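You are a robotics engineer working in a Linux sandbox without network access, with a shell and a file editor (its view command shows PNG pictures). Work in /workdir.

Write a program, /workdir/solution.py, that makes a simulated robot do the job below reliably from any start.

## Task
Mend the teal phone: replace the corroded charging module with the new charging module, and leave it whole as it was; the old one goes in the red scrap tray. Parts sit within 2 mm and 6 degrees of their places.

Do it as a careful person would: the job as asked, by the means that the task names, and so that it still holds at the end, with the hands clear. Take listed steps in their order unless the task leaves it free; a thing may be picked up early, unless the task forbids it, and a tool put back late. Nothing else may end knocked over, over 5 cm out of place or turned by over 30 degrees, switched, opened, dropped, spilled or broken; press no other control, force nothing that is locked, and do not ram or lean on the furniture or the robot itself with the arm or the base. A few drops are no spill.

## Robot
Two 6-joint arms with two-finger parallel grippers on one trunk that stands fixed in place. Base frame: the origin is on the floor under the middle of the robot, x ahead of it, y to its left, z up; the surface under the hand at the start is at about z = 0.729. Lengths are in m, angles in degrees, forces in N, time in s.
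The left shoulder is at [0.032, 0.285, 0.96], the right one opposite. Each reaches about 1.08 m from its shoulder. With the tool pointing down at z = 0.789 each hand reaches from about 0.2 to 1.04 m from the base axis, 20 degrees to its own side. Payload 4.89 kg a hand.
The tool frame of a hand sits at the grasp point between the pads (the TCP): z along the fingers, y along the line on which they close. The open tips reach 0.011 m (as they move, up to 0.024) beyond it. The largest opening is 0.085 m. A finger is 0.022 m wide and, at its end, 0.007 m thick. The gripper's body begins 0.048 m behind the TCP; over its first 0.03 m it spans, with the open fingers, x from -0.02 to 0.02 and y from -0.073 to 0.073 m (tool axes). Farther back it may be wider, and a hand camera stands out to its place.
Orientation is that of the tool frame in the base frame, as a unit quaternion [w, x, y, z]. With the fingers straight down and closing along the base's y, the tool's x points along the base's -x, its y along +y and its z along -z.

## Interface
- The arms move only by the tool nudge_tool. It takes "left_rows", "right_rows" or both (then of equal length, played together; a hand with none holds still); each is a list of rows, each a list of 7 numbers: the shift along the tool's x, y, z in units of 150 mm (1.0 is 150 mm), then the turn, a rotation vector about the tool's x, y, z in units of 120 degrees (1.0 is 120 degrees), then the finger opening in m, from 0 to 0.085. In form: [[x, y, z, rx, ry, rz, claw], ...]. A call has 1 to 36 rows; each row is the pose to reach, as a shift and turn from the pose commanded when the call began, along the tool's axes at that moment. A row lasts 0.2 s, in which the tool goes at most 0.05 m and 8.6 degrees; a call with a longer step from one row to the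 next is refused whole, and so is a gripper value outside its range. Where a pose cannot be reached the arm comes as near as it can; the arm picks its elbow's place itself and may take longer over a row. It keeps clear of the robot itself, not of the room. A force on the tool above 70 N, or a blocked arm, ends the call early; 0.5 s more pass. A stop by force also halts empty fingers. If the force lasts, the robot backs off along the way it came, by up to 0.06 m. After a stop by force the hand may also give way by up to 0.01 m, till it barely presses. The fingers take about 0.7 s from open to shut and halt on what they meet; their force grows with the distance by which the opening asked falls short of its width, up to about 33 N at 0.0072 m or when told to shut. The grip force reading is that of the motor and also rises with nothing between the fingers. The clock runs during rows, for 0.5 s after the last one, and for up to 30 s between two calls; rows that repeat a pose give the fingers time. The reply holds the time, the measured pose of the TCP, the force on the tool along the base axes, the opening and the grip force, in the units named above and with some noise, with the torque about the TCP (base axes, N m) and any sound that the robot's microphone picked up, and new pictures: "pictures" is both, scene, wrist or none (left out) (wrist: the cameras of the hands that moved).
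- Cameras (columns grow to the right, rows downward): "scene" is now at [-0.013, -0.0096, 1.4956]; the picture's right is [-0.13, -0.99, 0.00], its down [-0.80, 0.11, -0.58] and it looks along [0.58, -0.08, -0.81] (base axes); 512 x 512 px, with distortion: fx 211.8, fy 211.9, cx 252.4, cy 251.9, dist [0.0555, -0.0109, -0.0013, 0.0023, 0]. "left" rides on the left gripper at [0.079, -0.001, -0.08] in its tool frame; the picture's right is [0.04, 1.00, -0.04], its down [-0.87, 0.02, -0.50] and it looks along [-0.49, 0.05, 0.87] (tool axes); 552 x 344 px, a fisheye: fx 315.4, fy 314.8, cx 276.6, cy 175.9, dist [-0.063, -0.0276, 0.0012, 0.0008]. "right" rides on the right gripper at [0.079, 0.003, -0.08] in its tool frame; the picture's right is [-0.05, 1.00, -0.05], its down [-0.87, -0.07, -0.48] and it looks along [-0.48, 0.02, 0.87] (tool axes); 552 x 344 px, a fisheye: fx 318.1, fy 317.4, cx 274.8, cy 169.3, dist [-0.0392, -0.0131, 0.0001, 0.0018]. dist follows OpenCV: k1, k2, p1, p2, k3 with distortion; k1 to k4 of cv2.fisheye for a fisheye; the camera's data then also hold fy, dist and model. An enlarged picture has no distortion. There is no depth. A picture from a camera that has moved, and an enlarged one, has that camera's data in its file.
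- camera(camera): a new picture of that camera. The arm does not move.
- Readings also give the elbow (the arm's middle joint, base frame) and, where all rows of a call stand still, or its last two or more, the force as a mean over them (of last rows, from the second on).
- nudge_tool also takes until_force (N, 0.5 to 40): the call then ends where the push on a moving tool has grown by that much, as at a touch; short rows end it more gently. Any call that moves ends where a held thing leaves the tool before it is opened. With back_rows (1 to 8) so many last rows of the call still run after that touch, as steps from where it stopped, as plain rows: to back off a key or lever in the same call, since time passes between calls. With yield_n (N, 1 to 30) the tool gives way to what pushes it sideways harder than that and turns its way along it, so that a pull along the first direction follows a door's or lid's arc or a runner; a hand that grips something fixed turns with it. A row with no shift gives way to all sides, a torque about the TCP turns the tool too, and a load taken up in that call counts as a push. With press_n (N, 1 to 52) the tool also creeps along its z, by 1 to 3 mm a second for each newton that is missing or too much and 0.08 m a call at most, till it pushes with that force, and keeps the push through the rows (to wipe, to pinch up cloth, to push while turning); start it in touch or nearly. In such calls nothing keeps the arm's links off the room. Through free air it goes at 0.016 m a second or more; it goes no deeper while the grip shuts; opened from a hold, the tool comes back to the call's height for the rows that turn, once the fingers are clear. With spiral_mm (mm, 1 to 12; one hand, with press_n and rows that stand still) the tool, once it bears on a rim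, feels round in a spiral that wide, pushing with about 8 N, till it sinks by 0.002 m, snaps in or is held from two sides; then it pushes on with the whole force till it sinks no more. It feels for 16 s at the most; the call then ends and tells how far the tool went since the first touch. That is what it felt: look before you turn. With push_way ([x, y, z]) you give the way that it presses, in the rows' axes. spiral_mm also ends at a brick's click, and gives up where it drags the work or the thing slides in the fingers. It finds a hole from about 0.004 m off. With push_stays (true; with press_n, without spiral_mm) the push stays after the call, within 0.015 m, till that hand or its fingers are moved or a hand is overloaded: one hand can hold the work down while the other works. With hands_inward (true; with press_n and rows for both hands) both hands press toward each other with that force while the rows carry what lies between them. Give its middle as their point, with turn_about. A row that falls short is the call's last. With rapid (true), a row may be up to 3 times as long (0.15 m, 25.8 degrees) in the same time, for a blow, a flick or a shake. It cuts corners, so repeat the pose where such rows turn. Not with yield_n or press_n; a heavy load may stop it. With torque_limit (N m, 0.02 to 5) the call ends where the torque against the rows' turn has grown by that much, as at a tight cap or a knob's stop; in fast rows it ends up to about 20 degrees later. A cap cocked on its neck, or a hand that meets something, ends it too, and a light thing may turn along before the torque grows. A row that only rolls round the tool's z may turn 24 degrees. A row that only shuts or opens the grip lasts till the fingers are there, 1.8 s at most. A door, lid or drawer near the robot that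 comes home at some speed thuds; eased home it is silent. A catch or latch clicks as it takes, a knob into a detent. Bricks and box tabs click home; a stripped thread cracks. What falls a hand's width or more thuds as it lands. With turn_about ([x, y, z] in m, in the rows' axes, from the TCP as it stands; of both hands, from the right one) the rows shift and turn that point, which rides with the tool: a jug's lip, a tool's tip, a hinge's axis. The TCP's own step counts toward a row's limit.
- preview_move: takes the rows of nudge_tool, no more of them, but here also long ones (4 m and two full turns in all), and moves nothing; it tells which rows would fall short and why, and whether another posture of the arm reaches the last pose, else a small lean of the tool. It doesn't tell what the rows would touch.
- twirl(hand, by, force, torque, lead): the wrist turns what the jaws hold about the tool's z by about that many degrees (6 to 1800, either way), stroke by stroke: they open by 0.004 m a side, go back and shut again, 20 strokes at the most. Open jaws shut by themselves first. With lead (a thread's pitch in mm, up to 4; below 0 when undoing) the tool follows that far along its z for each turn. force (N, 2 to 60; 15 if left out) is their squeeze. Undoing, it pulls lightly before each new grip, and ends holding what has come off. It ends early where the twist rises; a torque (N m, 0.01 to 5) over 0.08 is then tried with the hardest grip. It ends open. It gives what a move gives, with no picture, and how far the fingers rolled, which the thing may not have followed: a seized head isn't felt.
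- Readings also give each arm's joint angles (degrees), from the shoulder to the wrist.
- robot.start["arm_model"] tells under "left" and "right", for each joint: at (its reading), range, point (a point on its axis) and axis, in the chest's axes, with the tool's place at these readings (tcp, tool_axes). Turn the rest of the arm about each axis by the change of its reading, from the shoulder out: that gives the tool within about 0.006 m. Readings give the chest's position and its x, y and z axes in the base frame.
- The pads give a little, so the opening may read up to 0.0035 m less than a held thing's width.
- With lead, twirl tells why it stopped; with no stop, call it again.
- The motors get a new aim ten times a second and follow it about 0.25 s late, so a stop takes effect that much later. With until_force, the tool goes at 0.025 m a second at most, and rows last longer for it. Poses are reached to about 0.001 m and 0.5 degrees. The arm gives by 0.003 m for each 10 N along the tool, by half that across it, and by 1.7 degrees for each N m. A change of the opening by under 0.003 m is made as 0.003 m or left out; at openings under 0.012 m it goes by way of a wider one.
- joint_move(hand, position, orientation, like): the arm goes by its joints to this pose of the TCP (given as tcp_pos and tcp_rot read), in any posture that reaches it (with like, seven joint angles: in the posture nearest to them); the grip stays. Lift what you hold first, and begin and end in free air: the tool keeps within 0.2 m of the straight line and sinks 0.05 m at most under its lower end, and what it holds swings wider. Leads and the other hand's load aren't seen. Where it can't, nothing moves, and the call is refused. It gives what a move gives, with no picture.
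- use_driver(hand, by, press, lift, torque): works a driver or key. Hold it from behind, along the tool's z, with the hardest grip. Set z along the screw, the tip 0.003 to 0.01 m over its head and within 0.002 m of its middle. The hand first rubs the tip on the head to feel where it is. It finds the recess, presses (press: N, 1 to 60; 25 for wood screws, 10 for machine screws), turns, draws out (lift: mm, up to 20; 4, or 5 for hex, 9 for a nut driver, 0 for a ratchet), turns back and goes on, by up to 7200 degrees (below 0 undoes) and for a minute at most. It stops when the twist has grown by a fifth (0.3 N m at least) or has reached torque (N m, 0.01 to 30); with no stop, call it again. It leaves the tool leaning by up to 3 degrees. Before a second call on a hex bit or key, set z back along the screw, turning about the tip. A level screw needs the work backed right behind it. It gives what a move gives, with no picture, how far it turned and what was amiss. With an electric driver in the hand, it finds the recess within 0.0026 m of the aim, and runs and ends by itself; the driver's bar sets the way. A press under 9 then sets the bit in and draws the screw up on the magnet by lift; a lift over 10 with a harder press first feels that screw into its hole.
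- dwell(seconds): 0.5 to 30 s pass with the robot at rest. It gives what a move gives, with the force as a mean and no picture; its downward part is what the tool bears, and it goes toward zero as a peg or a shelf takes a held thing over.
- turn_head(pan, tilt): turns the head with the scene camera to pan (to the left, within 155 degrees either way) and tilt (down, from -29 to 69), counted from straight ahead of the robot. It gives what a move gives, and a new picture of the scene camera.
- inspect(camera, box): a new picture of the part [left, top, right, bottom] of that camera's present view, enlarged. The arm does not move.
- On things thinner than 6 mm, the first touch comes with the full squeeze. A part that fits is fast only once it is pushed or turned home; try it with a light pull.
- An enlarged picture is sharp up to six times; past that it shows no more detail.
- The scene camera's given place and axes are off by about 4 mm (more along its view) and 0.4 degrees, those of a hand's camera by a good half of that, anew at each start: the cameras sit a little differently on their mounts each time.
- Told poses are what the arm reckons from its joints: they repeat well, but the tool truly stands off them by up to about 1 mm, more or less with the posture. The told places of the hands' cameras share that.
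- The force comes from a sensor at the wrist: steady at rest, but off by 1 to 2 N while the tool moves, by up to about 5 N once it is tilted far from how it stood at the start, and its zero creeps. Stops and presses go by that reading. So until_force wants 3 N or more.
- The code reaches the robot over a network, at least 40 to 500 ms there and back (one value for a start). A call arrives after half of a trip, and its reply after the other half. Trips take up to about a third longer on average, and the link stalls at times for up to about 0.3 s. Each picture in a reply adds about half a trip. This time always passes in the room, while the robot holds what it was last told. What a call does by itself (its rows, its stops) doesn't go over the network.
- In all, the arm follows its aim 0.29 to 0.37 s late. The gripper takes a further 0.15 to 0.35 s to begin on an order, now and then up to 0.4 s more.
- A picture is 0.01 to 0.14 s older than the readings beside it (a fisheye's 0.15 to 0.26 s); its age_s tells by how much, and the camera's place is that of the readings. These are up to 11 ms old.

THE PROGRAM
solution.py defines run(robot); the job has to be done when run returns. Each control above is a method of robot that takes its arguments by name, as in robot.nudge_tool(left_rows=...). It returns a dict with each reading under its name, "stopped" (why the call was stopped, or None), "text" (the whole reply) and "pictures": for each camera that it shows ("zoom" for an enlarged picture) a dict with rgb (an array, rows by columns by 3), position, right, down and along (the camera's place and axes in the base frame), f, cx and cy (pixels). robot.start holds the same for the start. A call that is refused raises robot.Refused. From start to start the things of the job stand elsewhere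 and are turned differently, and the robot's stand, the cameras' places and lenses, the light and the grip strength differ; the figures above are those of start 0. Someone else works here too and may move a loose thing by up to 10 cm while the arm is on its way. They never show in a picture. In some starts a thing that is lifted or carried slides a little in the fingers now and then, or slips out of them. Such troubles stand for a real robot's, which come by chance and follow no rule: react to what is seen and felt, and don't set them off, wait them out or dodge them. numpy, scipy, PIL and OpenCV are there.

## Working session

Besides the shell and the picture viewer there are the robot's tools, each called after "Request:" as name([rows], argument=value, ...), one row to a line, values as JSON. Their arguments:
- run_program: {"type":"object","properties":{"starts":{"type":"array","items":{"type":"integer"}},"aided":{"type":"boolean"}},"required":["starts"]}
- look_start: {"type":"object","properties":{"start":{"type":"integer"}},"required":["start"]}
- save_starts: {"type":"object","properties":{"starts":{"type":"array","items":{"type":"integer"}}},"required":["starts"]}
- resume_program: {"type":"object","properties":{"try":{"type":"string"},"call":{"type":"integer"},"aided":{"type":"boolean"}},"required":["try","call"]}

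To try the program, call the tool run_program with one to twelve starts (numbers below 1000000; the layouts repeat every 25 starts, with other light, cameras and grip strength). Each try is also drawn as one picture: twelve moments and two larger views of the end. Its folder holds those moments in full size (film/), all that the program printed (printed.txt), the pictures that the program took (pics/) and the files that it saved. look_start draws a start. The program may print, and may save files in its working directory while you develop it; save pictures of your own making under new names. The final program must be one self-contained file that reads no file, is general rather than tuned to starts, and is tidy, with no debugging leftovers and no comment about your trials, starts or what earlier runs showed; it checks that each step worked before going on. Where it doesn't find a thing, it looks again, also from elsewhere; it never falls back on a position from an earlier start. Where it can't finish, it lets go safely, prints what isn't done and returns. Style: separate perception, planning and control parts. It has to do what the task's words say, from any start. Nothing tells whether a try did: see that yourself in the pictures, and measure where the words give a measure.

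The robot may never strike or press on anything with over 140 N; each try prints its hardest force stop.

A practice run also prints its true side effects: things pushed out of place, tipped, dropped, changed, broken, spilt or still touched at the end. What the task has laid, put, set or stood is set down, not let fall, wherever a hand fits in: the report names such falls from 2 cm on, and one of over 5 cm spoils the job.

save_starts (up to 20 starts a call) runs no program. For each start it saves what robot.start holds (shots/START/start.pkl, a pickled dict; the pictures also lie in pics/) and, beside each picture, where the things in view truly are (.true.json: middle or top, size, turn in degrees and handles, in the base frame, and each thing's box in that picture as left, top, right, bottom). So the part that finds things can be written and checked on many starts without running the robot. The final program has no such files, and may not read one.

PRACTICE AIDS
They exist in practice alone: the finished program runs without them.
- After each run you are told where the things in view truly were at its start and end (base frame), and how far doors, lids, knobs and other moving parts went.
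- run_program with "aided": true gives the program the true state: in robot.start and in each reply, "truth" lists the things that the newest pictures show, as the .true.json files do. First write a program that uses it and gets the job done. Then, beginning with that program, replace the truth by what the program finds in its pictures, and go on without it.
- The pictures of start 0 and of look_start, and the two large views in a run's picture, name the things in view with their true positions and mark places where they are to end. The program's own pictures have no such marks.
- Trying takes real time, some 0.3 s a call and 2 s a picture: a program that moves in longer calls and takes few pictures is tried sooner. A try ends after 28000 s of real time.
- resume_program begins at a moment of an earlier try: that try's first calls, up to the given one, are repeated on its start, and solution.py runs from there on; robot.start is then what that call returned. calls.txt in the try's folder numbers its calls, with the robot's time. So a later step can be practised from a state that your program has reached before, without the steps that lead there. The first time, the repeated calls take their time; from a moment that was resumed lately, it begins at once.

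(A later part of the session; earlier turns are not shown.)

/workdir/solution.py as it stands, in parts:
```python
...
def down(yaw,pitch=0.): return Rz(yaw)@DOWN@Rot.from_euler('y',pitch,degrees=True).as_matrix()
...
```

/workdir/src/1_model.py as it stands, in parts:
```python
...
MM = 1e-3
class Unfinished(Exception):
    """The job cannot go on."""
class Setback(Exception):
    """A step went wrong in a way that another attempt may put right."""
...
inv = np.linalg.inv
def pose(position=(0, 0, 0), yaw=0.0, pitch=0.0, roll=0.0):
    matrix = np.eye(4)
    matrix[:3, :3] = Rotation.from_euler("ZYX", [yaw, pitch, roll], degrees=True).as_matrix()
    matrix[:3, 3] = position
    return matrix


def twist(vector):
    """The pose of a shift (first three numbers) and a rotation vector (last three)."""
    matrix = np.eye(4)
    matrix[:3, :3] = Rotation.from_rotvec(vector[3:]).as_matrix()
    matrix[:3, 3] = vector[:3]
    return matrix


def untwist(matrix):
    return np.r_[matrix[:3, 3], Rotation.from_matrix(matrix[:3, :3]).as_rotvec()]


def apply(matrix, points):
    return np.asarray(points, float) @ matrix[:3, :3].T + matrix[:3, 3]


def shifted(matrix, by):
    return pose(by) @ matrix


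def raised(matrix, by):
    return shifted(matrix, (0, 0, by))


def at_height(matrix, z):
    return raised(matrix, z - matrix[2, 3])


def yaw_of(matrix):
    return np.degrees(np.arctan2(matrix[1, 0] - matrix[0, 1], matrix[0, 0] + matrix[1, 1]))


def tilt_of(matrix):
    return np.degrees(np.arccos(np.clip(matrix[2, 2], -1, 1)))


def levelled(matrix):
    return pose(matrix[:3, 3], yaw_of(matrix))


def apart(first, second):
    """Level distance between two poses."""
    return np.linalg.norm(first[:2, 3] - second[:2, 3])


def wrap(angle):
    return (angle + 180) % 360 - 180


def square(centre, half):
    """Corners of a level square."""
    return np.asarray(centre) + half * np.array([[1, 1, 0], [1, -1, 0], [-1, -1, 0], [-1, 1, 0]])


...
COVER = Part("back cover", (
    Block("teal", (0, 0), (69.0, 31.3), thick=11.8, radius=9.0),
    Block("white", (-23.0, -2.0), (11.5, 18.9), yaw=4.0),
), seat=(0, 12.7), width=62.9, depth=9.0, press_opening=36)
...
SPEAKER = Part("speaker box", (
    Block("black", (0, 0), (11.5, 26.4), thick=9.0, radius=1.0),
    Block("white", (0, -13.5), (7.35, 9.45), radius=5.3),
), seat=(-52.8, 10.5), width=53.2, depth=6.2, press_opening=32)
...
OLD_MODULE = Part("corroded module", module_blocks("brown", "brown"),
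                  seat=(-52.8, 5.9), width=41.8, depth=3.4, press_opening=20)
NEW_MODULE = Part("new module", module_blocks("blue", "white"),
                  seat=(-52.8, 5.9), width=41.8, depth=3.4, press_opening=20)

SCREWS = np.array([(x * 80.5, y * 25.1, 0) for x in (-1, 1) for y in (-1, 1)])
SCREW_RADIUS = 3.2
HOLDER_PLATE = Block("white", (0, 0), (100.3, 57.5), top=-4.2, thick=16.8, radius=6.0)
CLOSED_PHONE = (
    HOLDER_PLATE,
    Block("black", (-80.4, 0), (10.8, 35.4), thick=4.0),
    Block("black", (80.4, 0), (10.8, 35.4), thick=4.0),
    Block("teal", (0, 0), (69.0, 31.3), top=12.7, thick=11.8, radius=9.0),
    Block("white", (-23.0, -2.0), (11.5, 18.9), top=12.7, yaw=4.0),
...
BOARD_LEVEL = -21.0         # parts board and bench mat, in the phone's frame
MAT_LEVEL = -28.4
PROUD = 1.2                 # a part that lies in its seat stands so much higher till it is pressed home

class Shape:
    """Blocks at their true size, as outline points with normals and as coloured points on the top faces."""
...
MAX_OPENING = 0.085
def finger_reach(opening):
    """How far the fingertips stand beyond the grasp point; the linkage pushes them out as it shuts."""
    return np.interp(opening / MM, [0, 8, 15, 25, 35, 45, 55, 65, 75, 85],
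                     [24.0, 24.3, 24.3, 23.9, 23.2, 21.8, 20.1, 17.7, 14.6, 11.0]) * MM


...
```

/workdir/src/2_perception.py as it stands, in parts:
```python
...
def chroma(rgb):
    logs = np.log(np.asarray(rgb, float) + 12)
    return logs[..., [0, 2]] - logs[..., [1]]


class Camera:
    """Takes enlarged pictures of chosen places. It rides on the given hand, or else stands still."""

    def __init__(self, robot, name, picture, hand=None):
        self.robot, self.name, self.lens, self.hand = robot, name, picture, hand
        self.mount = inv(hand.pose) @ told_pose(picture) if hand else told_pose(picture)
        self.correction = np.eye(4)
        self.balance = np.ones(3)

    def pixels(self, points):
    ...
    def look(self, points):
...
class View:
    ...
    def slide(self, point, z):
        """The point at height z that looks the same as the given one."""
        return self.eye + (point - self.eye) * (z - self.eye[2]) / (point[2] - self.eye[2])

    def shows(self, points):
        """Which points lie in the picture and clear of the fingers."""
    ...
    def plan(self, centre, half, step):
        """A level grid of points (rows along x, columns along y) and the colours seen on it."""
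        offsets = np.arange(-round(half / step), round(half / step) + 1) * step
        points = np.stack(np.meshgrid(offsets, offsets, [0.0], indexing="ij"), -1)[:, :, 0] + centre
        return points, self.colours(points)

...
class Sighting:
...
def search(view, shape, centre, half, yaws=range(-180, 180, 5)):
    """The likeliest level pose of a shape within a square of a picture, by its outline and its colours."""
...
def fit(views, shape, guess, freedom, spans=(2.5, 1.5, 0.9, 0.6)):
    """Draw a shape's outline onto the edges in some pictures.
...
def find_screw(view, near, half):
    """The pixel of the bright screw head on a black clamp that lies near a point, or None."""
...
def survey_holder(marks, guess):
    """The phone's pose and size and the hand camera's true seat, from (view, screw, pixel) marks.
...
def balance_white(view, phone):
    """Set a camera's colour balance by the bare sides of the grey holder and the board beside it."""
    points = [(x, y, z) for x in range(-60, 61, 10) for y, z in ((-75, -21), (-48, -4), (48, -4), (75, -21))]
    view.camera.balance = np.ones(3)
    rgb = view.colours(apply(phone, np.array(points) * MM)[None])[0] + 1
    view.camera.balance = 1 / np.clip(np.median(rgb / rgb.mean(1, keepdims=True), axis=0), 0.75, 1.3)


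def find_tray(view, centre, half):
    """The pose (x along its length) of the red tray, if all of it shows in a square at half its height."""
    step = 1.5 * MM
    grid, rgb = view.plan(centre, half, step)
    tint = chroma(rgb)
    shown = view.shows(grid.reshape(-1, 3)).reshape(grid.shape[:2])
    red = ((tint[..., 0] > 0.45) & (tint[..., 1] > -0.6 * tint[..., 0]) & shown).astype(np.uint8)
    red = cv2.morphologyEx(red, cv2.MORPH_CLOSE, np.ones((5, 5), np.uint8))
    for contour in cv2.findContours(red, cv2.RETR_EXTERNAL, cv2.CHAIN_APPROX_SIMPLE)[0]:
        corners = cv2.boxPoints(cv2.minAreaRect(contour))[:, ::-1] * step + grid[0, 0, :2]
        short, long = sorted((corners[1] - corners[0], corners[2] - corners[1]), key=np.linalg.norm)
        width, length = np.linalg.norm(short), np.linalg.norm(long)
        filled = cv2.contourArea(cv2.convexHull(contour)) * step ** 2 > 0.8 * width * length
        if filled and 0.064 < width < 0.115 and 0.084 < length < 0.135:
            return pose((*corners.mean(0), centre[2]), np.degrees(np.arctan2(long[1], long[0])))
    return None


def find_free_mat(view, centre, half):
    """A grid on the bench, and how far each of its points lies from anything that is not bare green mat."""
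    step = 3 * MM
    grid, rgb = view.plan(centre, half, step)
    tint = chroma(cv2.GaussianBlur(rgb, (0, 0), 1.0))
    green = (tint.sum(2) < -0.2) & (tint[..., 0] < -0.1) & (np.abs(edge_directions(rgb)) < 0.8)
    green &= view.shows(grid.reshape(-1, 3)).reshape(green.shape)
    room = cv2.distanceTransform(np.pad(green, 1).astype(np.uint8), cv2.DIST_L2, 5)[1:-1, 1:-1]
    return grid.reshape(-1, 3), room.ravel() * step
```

```bash
cd /workdir; python3 - <<'EOF'
s=open('src/2_perception.py').read()
a=s.index('def find_tray'); b=s.index('def find_free_mat')
s=s[:a]+'''def find_tray(view, centre, half):
    """The red tray (x along its length) within a square at half its height; the score is the share seen."""
    step = 2 * MM
    grid, rgb = view.plan(centre, half, step)
    tint = chroma(rgb)
    red = ((tint[..., 0] > 0.4) & (tint[..., 1] > -0.6 * tint[..., 0])).astype(np.float32)
    red = cv2.morphologyEx(red, cv2.MORPH_CLOSE, np.ones((5, 5), np.uint8))
    evidence = (2 * red - 1) * view.shows(grid.reshape(-1, 3)).reshape(red.shape)
    offsets = np.stack([*np.mgrid[-40:41, -40:41], np.zeros((81, 81))], -1) * step
    best = Sighting(pose(centre), 0.0)
    for yaw in range(-90, 90, 5):
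        inside = (np.abs(apply(pose(yaw=-yaw), offsets))[..., :2] < np.multiply(TRAY_HALF, MM)).all(2)
        kernel = cv2.GaussianBlur((inside / inside.sum()).astype(np.float32), (0, 0), 2)
        scores = cv2.filter2D(evidence, -1, kernel, borderType=cv2.BORDER_CONSTANT)
        if scores.max() > best.score:
            best = Sighting(pose(grid[np.unravel_index(scores.argmax(), scores.shape)], yaw), scores.max())
    return best


'''+s[b:]
open('src/2_perception.py','w').write(s)
s=open('src/1_model.py').read()
s=s.replace("PROUD = 1.2 ","TRAY_HALF = (50.0, 40.0)\nTRAY_FLOOR = 4.0            # above the board\nTRAY_HEIGHT = 20.0\nPROUD = 1.2 ")
open('src/1_model.py','w').write(s)
EOF
cat > src/3_planning.py <<'EOF'
# ======================================================================================================
# Planning
# ======================================================================================================

class Bench:
    """What is known about the work place, and the hand poses that follow from it."""

    def __init__(self, phone, scale):
        self.phone, self.scale, self.unit = phone, scale, scale * MM
        self.shapes = {part: Shape(part.blocks, scale) for part in (*STACK, OLD_MODULE, NEW_MODULE)}
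        self.places = {part: self.seat(part) for part in (*STACK, OLD_MODULE)}
        self.tray = None

    def level(self, height):
        """The z of a nominal height in the phone's frame."""
        return self.phone[2, 3] + height * self.unit

    def seat(self, part):
        return self.phone @ pose(np.array([part.seat[0], 0, part.seat[1]]) * self.unit)

    def lies_in_seat(self, part, place, proud=PROUD + 1.0):
        """Whether both ends of a part are over its seat, and no higher than given (mm)."""
        length = np.abs(self.shapes[part].points[:, :2]).max(0)
        ends = np.array([[length[0], 0, 0], [-length[0], 0, 0], [0, length[1], 0], [0, -length[1], 0]])
        off = (apply(inv(self.seat(part)) @ place, ends) - ends) / MM
        return np.abs(off[:, :2]).max() < 1.3 and off[:, 2].mean() < proud and off[:, 2].max() < proud + 0.8

    def width(self, part):
        return part.width * self.unit

    def grasp(self, part, place):
        """The hand's pose that holds a part at a place."""
        return place @ pose((part.grip_x * self.unit, 0, finger_reach(self.width(part)) - part.depth * self.unit))

    def hover(self, part, place, height):
        """An upright hand pose over the grasp, no lower than clears everything on the bench."""
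        above = raised(levelled(self.grasp(part, place)), height)
        return at_height(above, max(above[2, 3], self.travel_level))

    @property
    def travel_level(self):
        return self.level(COVER.seat[1] + 8) + finger_reach(0)

    def carry_level(self, part):
        """The z at which a carried part's top goes: low, but with its underside above the open phone."""
        return self.level(SPEAKER.seat[1] + 5) + self.shapes[part].height

    def resting_levels(self, part):
        """The heights at which the top of a loose part may lie."""
        return [self.level(height) + self.shapes[part].height
                for height in (MAT_LEVEL, BOARD_LEVEL + 4, HOLDER_PLATE.top, OLD_MODULE.seat[1])]

    def parking(self, part, points, room, shoulder):
        """A place on the bare mat, near the phone and clear of the other parts."""
        needed = max(self.shapes[part].radius + 0.008, self.width(part) / 2 + 0.025)
        for other, place in self.places.items():
            if other != part:
                away = np.linalg.norm(points[:, :2] - place[:2, 3], axis=1)
                room = np.minimum(room, away - self.shapes[other].radius - 0.02)
        stretch = np.linalg.norm(points[:, :2] - shoulder[:2], axis=1)
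        cost = np.linalg.norm(points[:, :2] - self.phone[:2, 3], axis=1) + 0.2 * stretch
        usable = (room > needed) & (stretch > 0.35) & (stretch < 0.82) & (points[:, 0] < self.phone[0, 3])
        if not usable.any():
            raise Unfinished(f"no free place on the mat for the {part.name}")
        x, y, _ = points[usable][cost[usable].argmin()]
        return pose((x, y, self.level(MAT_LEVEL) + self.shapes[part].height), yaw_of(self.phone))

    def scrap_place(self):
        """Where the old module goes in the tray, with the fingers opening along the tray's length."""
        yaw = wrap(2 * (yaw_of(self.tray) + 90)) / 2
        z = self.level(BOARD_LEVEL + TRAY_FLOOR) + self.shapes[OLD_MODULE].height
        return pose((*self.tray[:2, 3], z), yaw)


def survey_poses(phone):
    """Hand poses round the phone that show the holder's screws from several sides."""
    stations = (((0.035, 0, 0.125), 0, -18), ((0, 0.025, 0.105), 70, 0), ((-0.055, 0, 0.060), 0, 0),
                ((0, -0.025, 0.105), -70, 0), ((0.100, 0, 0.065), 0, 0))
    return [phone @ pose(*station) for station in stations]


def interpolate(start, goal, pace):
    """Poses along a straight move, none farther from the last than a row allows."""
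    change = untwist(inv(start) @ goal)
    count = int(np.ceil(max(np.linalg.norm(change[:3]) / pace, np.degrees(np.linalg.norm(change[3:])) / 8, 1) - 1e-6))
    return [start @ twist(change * (i + 1) / count) for i in range(count)]


EOF
cat > src/4_control.py <<'EOF'
# ======================================================================================================
# Control
# ======================================================================================================

class Hand:
    """One arm and its gripper. Poses are of the grasp point: x away from the hand camera, z up the fingers."""

    TOOL_AXES = np.diag([-1.0, 1.0, -1.0, 1.0])
    TOUCH = 3.5                 # N
    SIDE_GIVE = 0.15 * MM       # per newton
    WRIST_RANGE = 160           # degrees either way

    def __init__(self, robot, side):
        self.robot, self.side = robot, side
        self.sounds = ""
        self._read(robot.start)
        self.aim = self.pose
        self.opening = min(self.width, MAX_OPENING)
        self.shoulder = np.add(robot.start["chest position"], robot.start["arm_model"][side]["point"][0])

    def _read(self, reply):
        w, x, y, z = reply[f"{self.side}_tcp_rot"]
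        tool = twist(np.r_[reply[f"{self.side}_tcp_pos"], Rotation.from_quat([x, y, z, w]).as_rotvec()])
        self.pose = tool @ self.TOOL_AXES
        self.width = reply[f"{self.side}_gripper_width"]
        self.force = np.array(reply[f"{self.side}_wrist_force"])
        self.sounds += " ".join(line for line in reply["text"].splitlines() if line.startswith("heard"))

    def _play(self, poses, **options):
        """Send poses as rows; returns why the arm stopped early, or None."""
        for first in range(0, len(poses), 36):
            batch, start = poses[first:first + 36], self.aim
            changes = [untwist(self.TOOL_AXES @ inv(start) @ goal @ self.TOOL_AXES) for goal in batch]
            rows = [np.r_[change[:3] / 0.15, np.degrees(change[3:]) / 120, self.opening].tolist() for change in changes]
            reply = self.robot.nudge_tool(**{f"{self.side}_rows": rows}, **options)
            self._read(reply)
            self.aim = batch[-1]
            if reply["stopped"]:
                self.aim = self.pose
                if "row's line" in reply["stopped"]:
                    way = batch[-1][:3, 3] - start[:3, 3]
                    self.aim = shifted(start, way * ((self.pose - start)[:3, 3] @ way) / (way @ way + 1e-12))
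                return reply["stopped"]
        return None

    def move(self, *goals, pace=0.03, settle=1):
        poses = []
        for start, goal in zip((self.aim, *goals), goals):
            poses += interpolate(start, goal, pace)
        stopped = self._play(poses + poses[-1:] * settle)
        if stopped:
            raise Setback(stopped)

    def feel(self, goal, pace=1.0 * MM):
        """Creep toward a pose; returns whether something was touched on the way."""
        stopped = self._play(interpolate(self.aim, goal, pace) + [goal], until_force=self.TOUCH)
        if stopped and "as was asked" not in stopped:
            raise Setback(stopped)
        return bool(stopped)

    def wrist_turn(self, goal):
        """How far from the middle of its range the wrist stands at a pose."""
        x, y, _ = goal[:3, 3] - self.shoulder
        return wrap(yaw_of(goal) - np.degrees(np.arctan2(y, x) - np.arcsin(min(0.133 / np.hypot(x, y), 1))))

    def travel(self, goal, level, opening=None, pace=0.03):
        """Rise to a level, cross over with the wrist turning the way that is open to it, and go to the goal."""
        level = max(level, min(self.aim[2, 3], goal[2, 3]))
        start, end = (at_height(place, max(level, place[2, 3])) for place in (self.aim, goal))
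        if opening is not None:
            if self.aim[2, 3] < level - 2 * MM:
                self.move(start, settle=0)
            self.opening = min(opening, MAX_OPENING)
        way = [start, end, goal]
        turn = self.wrist_turn(end) - self.wrist_turn(start)
        if abs(turn) > 120:
            way.insert(1, pose((start[:3, 3] + end[:3, 3]) / 2, yaw_of(start) + turn / 2))
        self.move(*way, pace=pace, settle=1 if abs(self.opening - self.width) < 0.01 else 4)

    def set_fingers(self, opening):
        self.opening = float(np.clip(opening, 0, MAX_OPENING))
        self.move(self.aim, settle=2)

    def holds(self, width):
        return abs(self.width - width) < 2 * MM and self.width > self.opening + 1.5 * MM

    @property
    def tip_level(self):
        return self.pose[2, 3] - finger_reach(self.width)

    def press(self, most):
        """Push straight down ever harder, from a touch, till something snaps or the force is reached."""
        start, rest = self.aim, self.force
        self.sounds = ""
        for _ in range(12):
            push = self.force - rest
            if "snap" in self.sounds or push[2] > most:
                break
            self.move(shifted(self.aim, (*push[:2] * self.SIDE_GIVE, -2.0 * MM)), pace=2.0 * MM)
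        self.move(start, pace=3 * MM)


EOF
cat > src/5_job.py <<'EOF'
# ======================================================================================================
# The job
# ======================================================================================================

WORK_AREA = np.array([0.62, -0.03, 0.757])      # middle of the bench's reach, at about the holder's height
ATTEMPTS = 6
FOUND = 0.5                 # score at which a close look counts
SQUEEZE = 5.0 * MM          # how far the opening asked falls short of a held part's width
HARD_SQUEEZE = 8.0 * MM


class Repair:
    def __init__(self, robot):
        self.robot = robot
        self.hand, self.idle_hand = Hand(robot, "right"), Hand(robot, "left")
        self.wrist = Camera(robot, "right", robot.start["pictures"]["right"], self.hand)
        self.scene = Camera(robot, "scene", robot.start["pictures"]["scene"])
        self.bench = self.free_mat = self.held = self.grip = None

    # ---- getting to know the bench

    def stand_back(self):
        """Raise the working hand out of the head camera's way."""
        self.hand.travel(pose((0.58, -0.30, 1.06)), max(self.hand.aim[2, 3], 0.86))

    def face(self, point):
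        x, y, z = point - self.scene.mount[:3, 3]
        reply = self.robot.turn_head(pan=float(np.degrees(np.arctan2(y, x))),
                                     tilt=float(min(np.degrees(np.arctan2(-z, np.hypot(x, y))), 65)))
        balance = self.scene.balance
        self.scene = Camera(self.robot, "scene", reply["pictures"]["scene"])
        self.scene.balance = balance

    def find_phone(self):
        shapes = [Shape(CLOSED_PHONE, scale) for scale in (0.96, 1.01)]
        for aside in (0.0, 0.25, -0.25):
            centre = WORK_AREA + (0, aside, 0)
            self.face(centre)
            view = self.scene.look(square(centre, 0.27))
            sighting = max((search(view, shape, centre, 0.22) for shape in shapes), key=lambda s: s.score)
            if sighting.score > 0.2:
                balance_white(view, sighting.pose)
                return sighting.pose
        raise Unfinished("the phone is not to be seen")

    def measure_phone(self, phone):
        """Look at the holder's screws from several sides, which also shows how the hand camera truly sits."""
        marks, scale = [], 1.0
        for index in range(len(survey_poses(phone))):
            self.hand.travel(survey_poses(phone)[index], phone[2, 3] + 0.06, opening=0.012)
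            view = self.wrist.look(apply(phone, SCREWS * (1.3, 2.4, 0) * MM))
            if index == 0:
                options = [search(view, Shape(CLOSED_PHONE), view.slide(phone[:3, 3], phone[2, 3] + lift), 0.03,
                                  yaw_of(phone) + np.arange(-8, 9)) for lift in np.arange(-0.024, 0.025, 0.006)]
                phone = max(options, key=lambda s: s.score).pose
                balance_white(view, phone)
            for screw in SCREWS:
                near = apply(phone, screw * scale * MM)
                pixel = find_screw(view, near, 0.012) if view.shows(near[None])[0] else None
                if pixel is not None:
                    marks.append((view, screw, pixel))
            if len(marks) >= 3:
                phone, scale, self.wrist.correction, miss = survey_holder(marks, phone)
        if len(marks) < 9 or miss > 0.3:
            raise Setback("the holder's screws were not seen clearly")
        return phone, scale

    def touch_off(self, phone, scale):
        """Touch the cover to tie the camera's heights to the fingertips."""
        top = phone @ pose((0, 0, COVER.seat[1] * scale * MM + finger_reach(0.02)))
        self.hand.travel(raised(top, 5 * MM), top[2, 3] + 0.015, opening=0.02)
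        if not self.hand.feel(raised(top, -7 * MM)):
            raise Setback("the cover was not felt where it was seen")
        error = self.hand.pose[2, 3] - top[2, 3]
        self.hand.move(raised(top, 0.015))
        self.wrist.correction = shifted(self.wrist.correction, self.wrist.mount[2, :3] * error)
        return raised(phone, error)

    def survey(self):
        self.idle_hand.travel(pose((0.42, 0.46, 1.08)), 1.0, pace=0.045)
        self.stand_back()
        phone, scale = self.measure_phone(self.find_phone())
        self.bench = Bench(self.touch_off(phone, scale), scale)

    def look_over_bench(self):
        """Find the bare mat and the scrap tray with the head camera."""
        self.stand_back()
        centre = at_height(shifted(self.bench.phone, (-0.1, -0.08, 0)), self.bench.level(MAT_LEVEL))[:3, 3]
        view = self.scene.look(square(centre, 0.33))
        self.free_mat = find_free_mat(view, centre, 0.36)
        tray = find_tray(view, np.r_[centre[:2], self.bench.level(BOARD_LEVEL + TRAY_HEIGHT / 2)], 0.42)
        self.bench.tray = tray.pose if tray.score > 0.5 else None

    # ---- finding parts

    def scan_for(self, part):
        """Likely places of a part anywhere round the phone, best first, as the head camera sees them."""
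        self.stand_back()
        shape, sightings = self.bench.shapes[part], []
        for x, y in ((-0.03, -0.11), (-0.03, 0.11), (-0.25, -0.11), (-0.25, 0.11), (-0.03, -0.33), (-0.25, -0.33),
                     (0.1, -0.2), (0.1, 0.02), (-0.14, 0.3)):
            centre = np.r_[self.bench.phone[:2, 3] + (x, y), self.bench.level(BOARD_LEVEL + 8) + shape.height]
            sighting = search(self.scene.look(square(centre, 0.125 + shape.radius / 2)), shape, centre, 0.125)
            if sighting.score > 0.45:
                yield sighting.pose
                self.stand_back()
            else:
                sightings.append(sighting)
        for sighting in sorted(sightings, key=lambda s: -s.score)[:3]:
            yield sighting.pose

    def look_at(self, part, place, height, margin):
        shape, hover = self.bench.shapes[part], self.bench.hover(part, place, height)
        if abs(self.hand.wrist_turn(hover)) > Hand.WRIST_RANGE:
            hover = hover @ pose(yaw=180)
        opening = MAX_OPENING if margin > 0.02 else self.bench.width(part) + 0.012
        self.hand.travel(hover, self.bench.travel_level, opening)
        return self.wrist.look(apply(place, shape.points * (1 + margin / shape.radius)) if margin < 0.02
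                               else square(place[:3, 3], shape.radius / 2 + margin))

    def confirm(self, part, place):
        """The exact pose of a part that lies about level at about this place, or None."""
        view = self.look_at(part, place, 0.025, 0.008)
        sighting = fit([view], self.bench.shapes[part], place, (3, 3, 1.5, 1.0, 1.0, 4))
        return sighting.pose if sighting.score > FOUND + 0.1 else None

    def seek(self, part, near):
        """The pose of a part that lies in any way within a few centimetres of a place, or None."""
        shape = self.bench.shapes[part]
        near = pose(near[:3, 3], yaw_of(self.bench.phone))
        wide = self.look_at(part, near, 0.085, 0.065)
        options = [search(wide, shape, wide.slide(near[:3, 3], z), 0.055) for z in self.bench.resting_levels(part)]
        rough = max((fit([wide], shape, option.pose, (4, 4, 8, 8, 8, 5)) for option in options), key=lambda s: s.score)
        if rough.score < FOUND / 2:
            return None
        close = self.look_at(part, rough.pose, 0.03, 0.012)
        sighting = fit([wide, close], shape, rough.pose, (4, 4, 4, 6, 6, 4))
        return sighting.pose if sighting.score > FOUND else None

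    def locate(self, part):
        """Find a part: where it was left, else near there, else anywhere on the bench."""
        last, found = self.bench.places.get(part), None
        if last is not None:
            found = self.confirm(part, last)
            if found is None:
                found = self.seek(part, last)
        if found is None:
            sought = (self.seek(part, near) for near in self.scan_for(part))
            found = next((place for place in sought if place is not None), None)
        if found is None:
            raise Setback(f"the {part.name} is not to be seen")
        self.bench.places[part] = found
        return found

    # ---- handling parts

    def pick(self, part, place, squeeze=SQUEEZE):
        """Take a part by its sides and draw it straight up, out of its snap fit if it has one."""
        bench, hand = self.bench, self.hand
        width, seated = bench.width(part), bench.lies_in_seat(part, place)
        if tilt_of(place) < 3:
            place = levelled(place)
        grasp = bench.grasp(part, place)
        if abs(hand.wrist_turn(grasp)) > Hand.WRIST_RANGE:
            grasp = grasp @ pose(yaw=180)
        # A module's pocket leaves only its top edge free, so the fingers are set close, on the pocket's ribs.
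        play = 2.4 * MM if seated and part in (OLD_MODULE, NEW_MODULE) else 7 * MM
        hand.travel(grasp @ pose((0, 0, (part.depth + 3) * MM)), bench.travel_level, width + play, pace=0.015)
        hand.feel(grasp, pace=1.5 * MM)
        hand.set_fingers(width - squeeze)
        if not hand.holds(width):
            raise Setback(f"the fingers did not close on the {part.name}")
        self.held, self.grip = part, inv(hand.pose) @ place
        level = hand.pose[2, 3]
        hand.move(raised(hand.aim, 0.016 if seated else 0.008), pace=2.5 * MM)
        if not hand.holds(width) or hand.pose[2, 3] < level + 0.004:
            raise Setback(f"the {part.name} did not come up")

    def check_grip(self):
        """See how the held part now sits between the fingers."""
        part, hand = self.held, self.hand
        shape, place = self.bench.shapes[part], hand.pose @ self.grip
        if not hand.holds(self.bench.width(part)):
            raise Setback(f"the {part.name} has left the fingers")
        view = self.wrist.look(apply(place, shape.points * (1 + 0.01 / shape.radius)))
        sighting = fit([view], shape, place, (3, 0.5, 1.5, 0.5, 2, 0.7))
        if sighting.score < FOUND:
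            raise Setback(f"the {part.name} has shifted in the fingers")
        self.grip = inv(hand.pose) @ sighting.pose

    def carry(self, target):
        """Bring the held part over a place."""
        goal = at_height(target, self.bench.carry_level(self.held)) @ inv(self.grip)
        self.hand.travel(goal, goal[2, 3], pace=0.022)
        self.check_grip()

    def lower(self, target):
        """Lower the held part onto a place till it rests there."""
        goal = target @ inv(self.grip)
        self.hand.move(at_height(goal, self.hand.aim[2, 3]), raised(goal, 6 * MM), pace=0.012)
        if not self.hand.feel(raised(goal, -6 * MM)):
            raise Setback(f"the {self.held.name} found no rest")

    def release(self):
        part, hand = self.held, self.hand
        self.bench.places[part] = hand.pose @ self.grip
        self.held = None
        hand.set_fingers(self.bench.width(part) + 6 * MM)
        hand.move(at_height(hand.aim, max(self.bench.travel_level, hand.aim[2, 3] + 0.012)), pace=0.012, settle=0)

    def park(self, yaw=None):
        spot = self.bench.parking(self.held, *self.free_mat, self.hand.shoulder)
        spot = spot if yaw is None else pose(spot[:3, 3], yaw)
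        self.carry(spot)
        self.lower(spot)
        self.release()

    def let_go(self):
        """After a setback: set down what is still held, or note where it was lost, and lift the hand clear."""
        hand = self.hand
        if self.held and hand.width > hand.opening + 1.5 * MM:
            hand.move(hand.pose)
            hand.feel(at_height(hand.aim, self.bench.level(MAT_LEVEL)), pace=2 * MM)
        if self.held:
            self.release()
        else:
            hand.set_fingers(hand.width + 6 * MM)
            hand.move(raised(hand.aim, 0.02))

    def press_home(self, part):
        """Press a part that lies in its seat till it snaps, and feel that it has gone down."""
        bench, hand = self.bench, self.hand
        opening = part.press_opening * bench.unit
        home = bench.seat(part) @ pose((0, 0, finger_reach(opening)), part.press_yaw)
        hand.travel(raised(home, 6 * MM), bench.travel_level, opening)
        hand.sounds = ""
        hand.feel(raised(home, -4 * MM))
        if "snap" not in hand.sounds:
            hand.press(most=50 if hand.pose[2, 3] > home[2, 3] + 0.5 * MM else 20)
        snapped = "snap" in hand.sounds
        hand.move(raised(home, 3 * MM))
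        hand.feel(raised(home, -4 * MM))
        proud = hand.tip_level - bench.seat(part)[2, 3]
        hand.move(at_height(home, bench.travel_level), settle=0)
        if abs(proud) > (1.0 if snapped else 0.6) * MM:
            raise Setback(f"the {part.name} did not snap home")
        bench.places[part] = bench.seat(part)

    # ---- the steps

    def take_out(self, part, again):
        self.pick(part, self.locate(part), HARD_SQUEEZE if again else SQUEEZE)
        self.park()

    def scrap(self, part, again):
        bench = self.bench
        place = self.locate(part)
        if bench.lies_in_seat(part, place, proud=PROUD / 2):
            # Once pulled free the module rests higher, which gives the fingers a safer hold.
            self.pick(part, place, HARD_SQUEEZE if again else SQUEEZE)
            self.hand.move(raised(place, PROUD * MM) @ inv(self.grip), pace=2.5 * MM)
            self.release()
            place = self.locate(part)
        self.pick(part, place, HARD_SQUEEZE if again else SQUEEZE)
        for _ in range(3):
            self.carry(bench.scrap_place())
            expected = bench.tray
            tray = find_tray(self.wrist.look(square(expected[:3, 3], 0.09)), expected[:3, 3], 0.16)
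            if tray.score < 0.25:
                bench.tray = None
                break
            bench.tray = tray.pose
            if apart(tray.pose, expected) < 0.012:
                break
        self.lower(bench.scrap_place())
        self.release()
        if apart(self.locate(part), bench.tray) > 0.025:
            raise Setback("the corroded module is not in the tray")

    def put_in(self, part, again):
        bench = self.bench
        self.pick(part, self.locate(part))
        if abs(yaw_of(self.grip)) > 90:
            self.park(yaw=90)
            self.pick(part, self.locate(part))
        self.carry(bench.seat(part))
        self.lower(raised(bench.seat(part), PROUD * MM))
        self.release()
        if not bench.lies_in_seat(part, self.locate(part)):
            raise Setback(f"the {part.name} did not go into its seat")
        self.press_home(part)

    def persist(self, step, *arguments):
        """Do a step, starting it afresh after each setback."""
        for attempt in range(ATTEMPTS):
            try:
                return step(*arguments, attempt > 0) if arguments else step()
            except Setback as setback:
                trouble = setback
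                print(f"Trying again: {trouble}")
                self.let_go()
        raise Unfinished(trouble)

    def steps(self):
        return [("find the phone", self.survey), ("find the bare mat and the tray", self.look_over_bench),
                *[(f"take out the {part.name}", self.take_out, part) for part in STACK[::-1]],
                ("put the corroded module in the scrap tray", self.scrap, OLD_MODULE),
                *[(f"fit the {part.name}", self.put_in, part) for part in (NEW_MODULE, *STACK)]]


def run(robot):
    repair = Repair(robot)
    remaining = repair.steps()
    try:
        while remaining:
            repair.persist(*remaining[0][1:])
            remaining.pop(0)
        print("The phone is mended and the corroded module lies in the scrap tray.")
    except (Unfinished, Setback, robot.Refused) as trouble:
        print(f"Stopped: {trouble}. Not done: {'; '.join(step[0] for step in remaining)}.")
    repair.stand_back()
EOF
sed -i 's/^SCREWS = /STACK = (STRIP, SPEAKER, BATTERY, COVER)       # what lies over the module, in the order of fitting\n\nSCREWS = /' src/1_model.py
cat > dev/hooks.py <<'EOF'


# ---------------- development hooks
import pickle as _pk, time as _tm, traceback as _tb, builtins as _bi
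np.set_printoptions(precision=2, suppress=True, linewidth=220)
_S = dict(t=0, call=0, pic=0, truth={}, rep=None, calls=[])
_TN = {"back cover": "teal back cover", "battery": "flat battery", "speaker box": "speaker box", "link strip": "link strip",
       "corroded module": "corroded charging module", "new module": "charging module"}
def _log(*a):
    with open('log.txt', 'a') as f: _bi.print('%3d %5.1f' % (_S['call'], _S['t']), *a, file=f)
def print(*a):
    _log('PRINT', *a); _bi.print(*[str(x)[:150] for x in a])
def _ps(T):
    e = Rotation.from_matrix(T[:3, :3]).as_euler('ZYX', degrees=True)
    return '(%.1f %.1f %.1f | %.1f %.1f %.1f)' % (*(T[:3, 3] * 1000), *e)
class _Robot:
    def __init__(s, r):
        s._r = r; s.start = r.start; s.Refused = r.Refused
    def __getattr__(s, n):
        def f(**k):
            r = getattr(s._r, n)(**k); _S['call'] += 1; _S['t'] = r.get('time', _S['t'])
            for t in r.get('truth', []): _S['truth'][t['name']] = (t, _S['call'])
            if n == 'inspect': _S['pic'] += 1
            c = dict(r); c['pictures'] = {a: {x: (y if x != 'rgb' else y.shape) for x, y in b.items()} for a, b in r.get('pictures', {}).items()}
            _S['calls'].append((n, k, c))
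            return r
        return f
def _wrap(owner, name, after=None, before=None):
    g = globals(); old = getattr(owner, name) if owner else g[name]
    def new(*a, **k):
        if before: before(*a, **k)
        r = old(*a, **k)
        if after: after(r, *a, **k)
        return r
    setattr(owner, name, new) if owner else g.__setitem__(name, new)
def _rel(T):
    b = _S['rep'].bench
    return _ps(inv(b.phone) @ T) if b else _ps(T)
def _play_after(r, h, poses, **o):
    tip = h.pose @ pose((0, 0, -finger_reach(h.width)))
    snd = [l for l in _S['calls'][-1][2]['text'].splitlines() if l.startswith(('heard', 'stops so'))]
    _log('    mv', 'F' if o else ' ', 'tip', _rel(tip), 'err', (h.aim[:3, 3] - h.pose[:3, 3]) * 1000, 'w %.1f/%.1f g %.0f' % (h.width * 1000, h.opening * 1000, _S['calls'][-1][2][h.side + '_grasp_force']), 'f', h.force, *snd, (r or '')[28:70])
_wrap(Hand, '_play', _play_after)
_wrap(Camera, 'look', lambda v, *a: setattr(v, 'id', _S['pic']))
def _name(shape):
    b = _S['rep'].bench
    return next((p for p, s in b.shapes.items() if s is shape), None) if b else None
def _fit_after(r, views, shape, guess, *a, **k):
    p = _name(shape); b = _S['rep'].bench; tr = ''
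    if p and _TN[p.name] in _S['truth']:
        t, c = _S['truth'][_TN[p.name]]
        mid = apply(r.pose, [(shape.points[:, 0].max() + shape.points[:, 0].min()) / 2, 0, -shape.height / 2])
        tr = 'vs truth%s %s yaw %.1f tilt %d' % ('' if c == _S['call'] else '(old)', (mid - t['centre']) * 1000, wrap(yaw_of(r.pose) - t['yaw'] - 90), t['tilt'])
    _log('  fit', p.name if p else '', [v.id for v in views], 'score %.2f' % r.score, 'seat', _ps(inv(b.seat(p)) @ r.pose) if p else '', 'chg', _ps(inv(guess) @ r.pose), tr)
_wrap(None, 'fit', _fit_after)
_wrap(None, 'search', lambda r, v, sh, *a, **k: _log('  search', getattr(_name(sh), 'name', ''), v.id, 'score %.2f' % r.score, _ps(r.pose)))
_wrap(None, 'find_tray', lambda r, v, *a: _log('  tray', v.id, 'score %.2f' % r.score, _ps(r.pose), [_S['truth'].get('red scrap tray', [{}])[0].get(k) for k in ('centre', 'yaw')]))
_wrap(None, 'survey_holder', lambda r, m, g: _log('  survey', len(m), _ps(r[0]), 'scale %.4f' % r[1], 'cam', _ps(r[2]), 'miss %.3f' % r[3]))
_wrap(None, 'balance_white', lambda r, v, p: _log('  balance', v.camera.name, v.camera.balance, 'light %.0f' % v.light))
_wrap(Repair, '__init__', lambda r, s, rb: _S.__setitem__('rep', s))
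_wrap(Repair, 'touch_off', lambda r, s, p, sc: _log('  touch_off %.2f' % ((r[2, 3] - p[2, 3]) * 1000), _S['truth'].get('phone body', [None])[0]))
for _n in ('take_out', 'scrap', 'put_in', 'pick', 'carry', 'lower', 'press_home', 'seek', 'let_go'):
    _wrap(Repair, _n, None, lambda s, *a, _n=_n, **k: _log(('== ' if _n in ('take_out', 'scrap', 'put_in') else ' -') + _n, *[x.name for x in a if isinstance(x, Part)]))
_run = run
def run(robot):
    t0 = _tm.time()
    try:
        _run(_Robot(robot))
    except Exception:
        _log(_tb.format_exc()); _bi.print(_tb.format_exc()[-400:])
    st = dict(robot.start); st['pictures'] = {a: {x: (y if x != 'rgb' else y.shape) for x, y in b.items()} for a, b in st['pictures'].items()}
    _pk.dump((st, _S['calls']), open('calls.pkl', 'wb'))
    _log('real %.0f s cpu %.0f s pics %d' % (_tm.time() - t0, _tm.process_time(), _S['pic']))
EOF
cat > build.sh <<'EOF'
#!/bin/bash
# build.sh [dev]
cd /workdir; cat src/[1-5]_*.py > solution.py; cp solution.py dev/final.py
[ "$1" = dev ] && cat dev/hooks.py >> solution.py
python3 -c "import solution" 
EOF
chmod +x build.sh; ./build.sh dev
```

```text
(no output)
```

Request:
run_program(starts=[0], aided=true)

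```text
start 0: the program ran to its end; ended at 205 s after 110 calls; force stops 0; side effects: none; picture: runs/012_start0/film.png
truly, at the start (base frame, m): phone body middle [0.61, 0.039, 0.76], turned -108.0 degrees; charging module middle [0.57, -0.068, 0.746], turned -83.0 degrees; teal back cover middle [0.61, 0.039, 0.764], turned -108.0 degrees; scrap top [0.636, -0.201, 0.741], turned 148.0 degrees; red scrap tray middle [0.636, -0.201, 0.747], turned 148.0 degrees; phone holder middle [0.61, 0.039, 0.747], turned -108.0 degrees; port repair parts board middle [0.63, 0.058, 0.736], turned -91.0 degrees; port repair leaflet middle [0.898, 0.04, 0.862], turned -94.0 degrees
truly, at the end (base frame, m): phone body middle [0.61, 0.039, 0.76], turned -108.0 degrees; charging module middle [0.57, -0.068, 0.746], turned -83.0 degrees; link strip middle [0.324, -0.095, 0.733], turned -108.0 degrees; speaker box middle [0.432, 0.175, 0.733], turned -107.0 degrees; flat battery middle [0.429, -0.11, 0.733], turned -108.0 degrees; teal back cover middle [0.363, 0.111, 0.735], turned -107.0 degrees; corroded charging module middle [0.564, 0.053, 0.761], turned -108.0 degrees; scrap top [0.636, -0.201, 0.741], turned 148.0 degrees; red scrap tray middle [0.636, -0.201, 0.747], turned 148.0 degrees
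Trying again: the fingers did not close on the corroded module
Trying again: the fingers did not close on the corroded module
Trying again: the fingers did not close on the corroded module
Trying again: the fingers did not close on the corroded module
Trying again: the fingers did not close on the corroded module
Trying again: the fingers did not close on the corroded module
Stopped: the fingers did not close on the corroded module. Not done: put the corroded module in the scrap tray; fit the new module; fit the link strip
```

```bash
cd /workdir; D=$(ls -d runs/* | tail -1); grep -v '  mv ' $D/log.txt | cut -c1-200 | head -90
```

```text
  4   6.0   search  1 score 0.42 (613.1 39.4 757.0 | -20.0 0.0 0.0)
  4   6.0   search  1 score 0.48 (609.1 43.0 757.0 | -15.0 0.0 0.0)
  4   6.0   balance scene [1.   0.97 1.03] light 162
  6  12.1   search  2 score 0.16 (624.4 29.5 733.0 | -17.0 0.0 0.0)
  6  12.1   search  2 score 0.20 (622.4 33.8 739.0 | -18.0 0.0 0.0)
  6  12.1   search  2 score 0.25 (616.7 34.4 745.0 | -17.0 0.0 0.0)
  6  12.1   search  2 score 0.24 (611.1 38.7 751.0 | -18.0 0.0 0.0)
  6  12.1   search  2 score 0.25 (609.1 39.4 757.0 | -18.0 0.0 0.0)
  6  12.1   search  2 score 0.22 (614.2 36.4 763.0 | -17.0 0.0 0.0)
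  6  12.1   search  2 score 0.19 (612.2 40.7 769.0 | -18.0 0.0 0.0)
  6  12.1   search  2 score 0.19 (606.5 41.4 775.0 | -16.0 0.0 0.0)
  6  12.1   search  2 score 0.17 (600.9 42.0 781.0 | -17.0 0.0 0.0)
  6  12.1   balance right [0.96 0.96 1.09] light 158
  8  15.9   survey 4 (611.6 38.9 755.9 | -17.6 0.0 0.0) scale 0.9984 cam (0.0 -0.0 -0.0 | -0.0 -0.0 0.1) miss 0.012
 10  19.1   survey 6 (610.2 38.9 755.1 | -17.5 0.0 0.0) scale 1.0019 cam (0.9 -1.0 -0.5 | -0.0 0.0 0.1) miss 0.012
 12  22.4   survey 10 (610.4 38.8 754.8 | -17.5 0.0 0.0) scale 1.0052 cam (1.2 -1.4 -0.8 | -0.1 -0.1 -0.0) miss 0.020
 14  25.8   survey 12 (610.4 38.8 755.1 | -17.6 0.0 0.0) scale 1.0027 cam (1.6 -0.8 -0.5 | -0.0 -0.2 0.1) miss 0.036
 17  31.6   touch_off 1.83 {'name': 'phone body', 'centre': [0.61, 0.039, 0.76], 'size': [0.063, 0.138, 0.014], 'yaw': -108.0, 'tilt': 0, 'foot_top_z': [0.753, 0.767]}
 19  35.9   tray 7 score 0.97 (642.4 -201.2 745.9 | -30.0 0.0 0.0) [[0.636, -0.201, 0.747], 148.0]
 19  35.9 == take_out back cover
 21  42.2   fit back cover [8] score 0.91 seat (0.0 -0.1 -0.5 | 0.0 0.2 0.2) chg (0.0 -0.1 -0.5 | 0.0 0.2 0.2) vs truth [ 0.37 -0.23 -0.74] yaw 0.4 tilt 0
 21  42.2  -pick back cover
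 25  51.0  -carry
 27  54.3   fit back cover [9] score 0.81 seat (-198.6 -71.3 15.0 | -0.1 0.5 0.1) chg (-0.0 0.0 -0.2 | -0.1 0.5 0.0) vs truth [ 0.46 -0.07 -0.23] yaw 0.4 tilt 0
 27  54.3  -lower
 31  61.9 == take_out battery
 33  65.8   fit battery [10] score 0.84 seat (0.1 -0.1 -0.1 | -0.0 -0.3 0.1) chg (0.1 -0.1 -0.1 | -0.0 -0.3 0.1) vs truth [ 0.86 -0.16 -0.53] yaw 0.4 tilt 0
 33  65.8  -pick battery
 37  74.1  -carry
 39  77.7   fit battery [11] score 0.81 seat (-126.8 -196.0 12.3 | -0.0 -0.5 0.1) chg (0.1 0.7 -0.4 | -0.0 -0.5 -0.0) vs truth [ 0.72  0.47 -1.14] yaw 0.4 tilt 0
 39  77.7  -lower
 43  85.5 == take_out speaker box
 45  89.4   fit speaker box [12] score 0.88 seat (0.1 -0.1 -0.9 | 0.4 1.2 -0.0) chg (0.1 -0.1 -0.9 | 0.4 1.2 -0.0) vs truth [-0.09 -0.3  -0.92] yaw 0.8 tilt 0
 45  89.4  -pick speaker box
 49  97.8  -carry
 51 100.7   fit speaker box [13] score 0.84 seat (-157.5 76.2 14.3 | -0.2 2.2 0.5) chg (0.5 0.1 0.2 | -0.1 2.1 0.2) vs truth [ 0.64  0.19 -0.66] yaw 0.2 tilt 0
 51 100.7  -lower
 55 108.7 == take_out link strip
 57 113.0   fit link strip [14] score 0.89 seat (-0.4 0.3 0.0 | -0.1 -0.1 -0.3) chg (-0.4 0.3 0.0 | -0.1 -0.1 -0.3) vs truth [0.5  0.36 0.14] yaw 0.3 tilt 0
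 57 113.0  -pick link strip
 61 121.1  -carry
 63 125.4   fit link strip [15] score 0.97 seat (-230.9 -214.0 14.6 | 0.1 1.2 -0.1) chg (0.2 0.1 0.5 | 0.1 1.2 -0.1) vs truth [ 0.96 -0.18 -1.26] yaw 0.5 tilt 1
 63 125.4  -lower
 67 133.1 == scrap corroded module
 69 137.4   fit corroded module [16] score 0.64 seat (-1.6 0.2 2.5 | -0.0 -0.2 -0.0) chg (-1.6 0.2 2.5 | -0.0 -0.2 -0.0) vs truth [-1.28  1.16  2.21] yaw 0.4 tilt 0
 69 137.4  -pick corroded module
 72 143.5 PRINT Trying again: the fingers did not close on the corroded module
 72 143.5  -let_go
 74 146.1 == scrap corroded module
 76 148.6   fit corroded module [17] score 0.63 seat (-4.5 0.6 6.9 | -0.1 1.2 -0.1) chg (-2.9 0.4 4.4 | -0.1 1.4 -0.1) vs truth [-3.98  2.38  6.5 ] yaw 0.3 tilt 0
 76 148.6  -pick corroded module
 79 154.2 PRINT Trying again: the fingers did not close on the corroded module
 79 154.2  -let_go
 81 157.2 == scrap corroded module
 83 160.1   fit corroded module [18] score 0.79 seat (-5.7 0.6 9.0 | 0.2 2.3 -0.0) chg (-1.3 0.0 2.0 | 0.3 1.1 0.1) vs truth [-5.17  2.83  8.48] yaw 0.6 tilt 0
 83 160.1  -pick corroded module
 86 165.7 PRINT Trying again: the fingers did not close on the corroded module
 86 165.7  -let_go
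 88 168.3 == scrap corroded module
 90 170.8   fit corroded module [19] score 0.80 seat (-5.8 0.5 9.3 | 0.2 2.7 0.1) chg (-0.1 -0.1 0.3 | -0.0 0.4 0.1) vs truth [-5.24  2.77  8.75] yaw 0.6 tilt 0
 90 170.8  -pick corroded module
 93 176.5 PRINT Trying again: the fingers did not close on the corroded module
 93 176.5  -let_go
 95 179.3 == scrap corroded module
 97 181.8   fit corroded module [20] score 0.80 seat (-5.8 0.5 9.4 | 0.3 2.8 0.2) chg (-0.1 -0.0 0.1 | 0.1 0.1 0.1) vs truth [-5.31  2.77  8.88] yaw 0.7 tilt 0
 97 181.8  -pick corroded module
100 187.4 PRINT Trying again: the fingers did not close on the corroded module
100 187.4  -let_go
102 190.2 == scrap corroded module
104 192.8   fit corroded module [21] score 0.82 seat (-5.8 0.6 9.3 | 0.3 2.9 0.3) chg (0.0 0.0 -0.1 | 0.0 0.0 0.1) vs truth [-5.28  2.81  8.79] yaw 0.7 tilt 0
104 192.8  -pick corroded module
107 198.4 PRINT Trying again: the fingers did not close on the corroded module
107 198.4  -let_go
109 201.0 PRINT Stopped: the fingers did not close on the corroded module. Not done: put the corroded module in the scrap tray; fit the new module; fit the link strip; fit the speaker box; fit the bat
110 205.3 real 171 s cpu 3 s pics 21
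```

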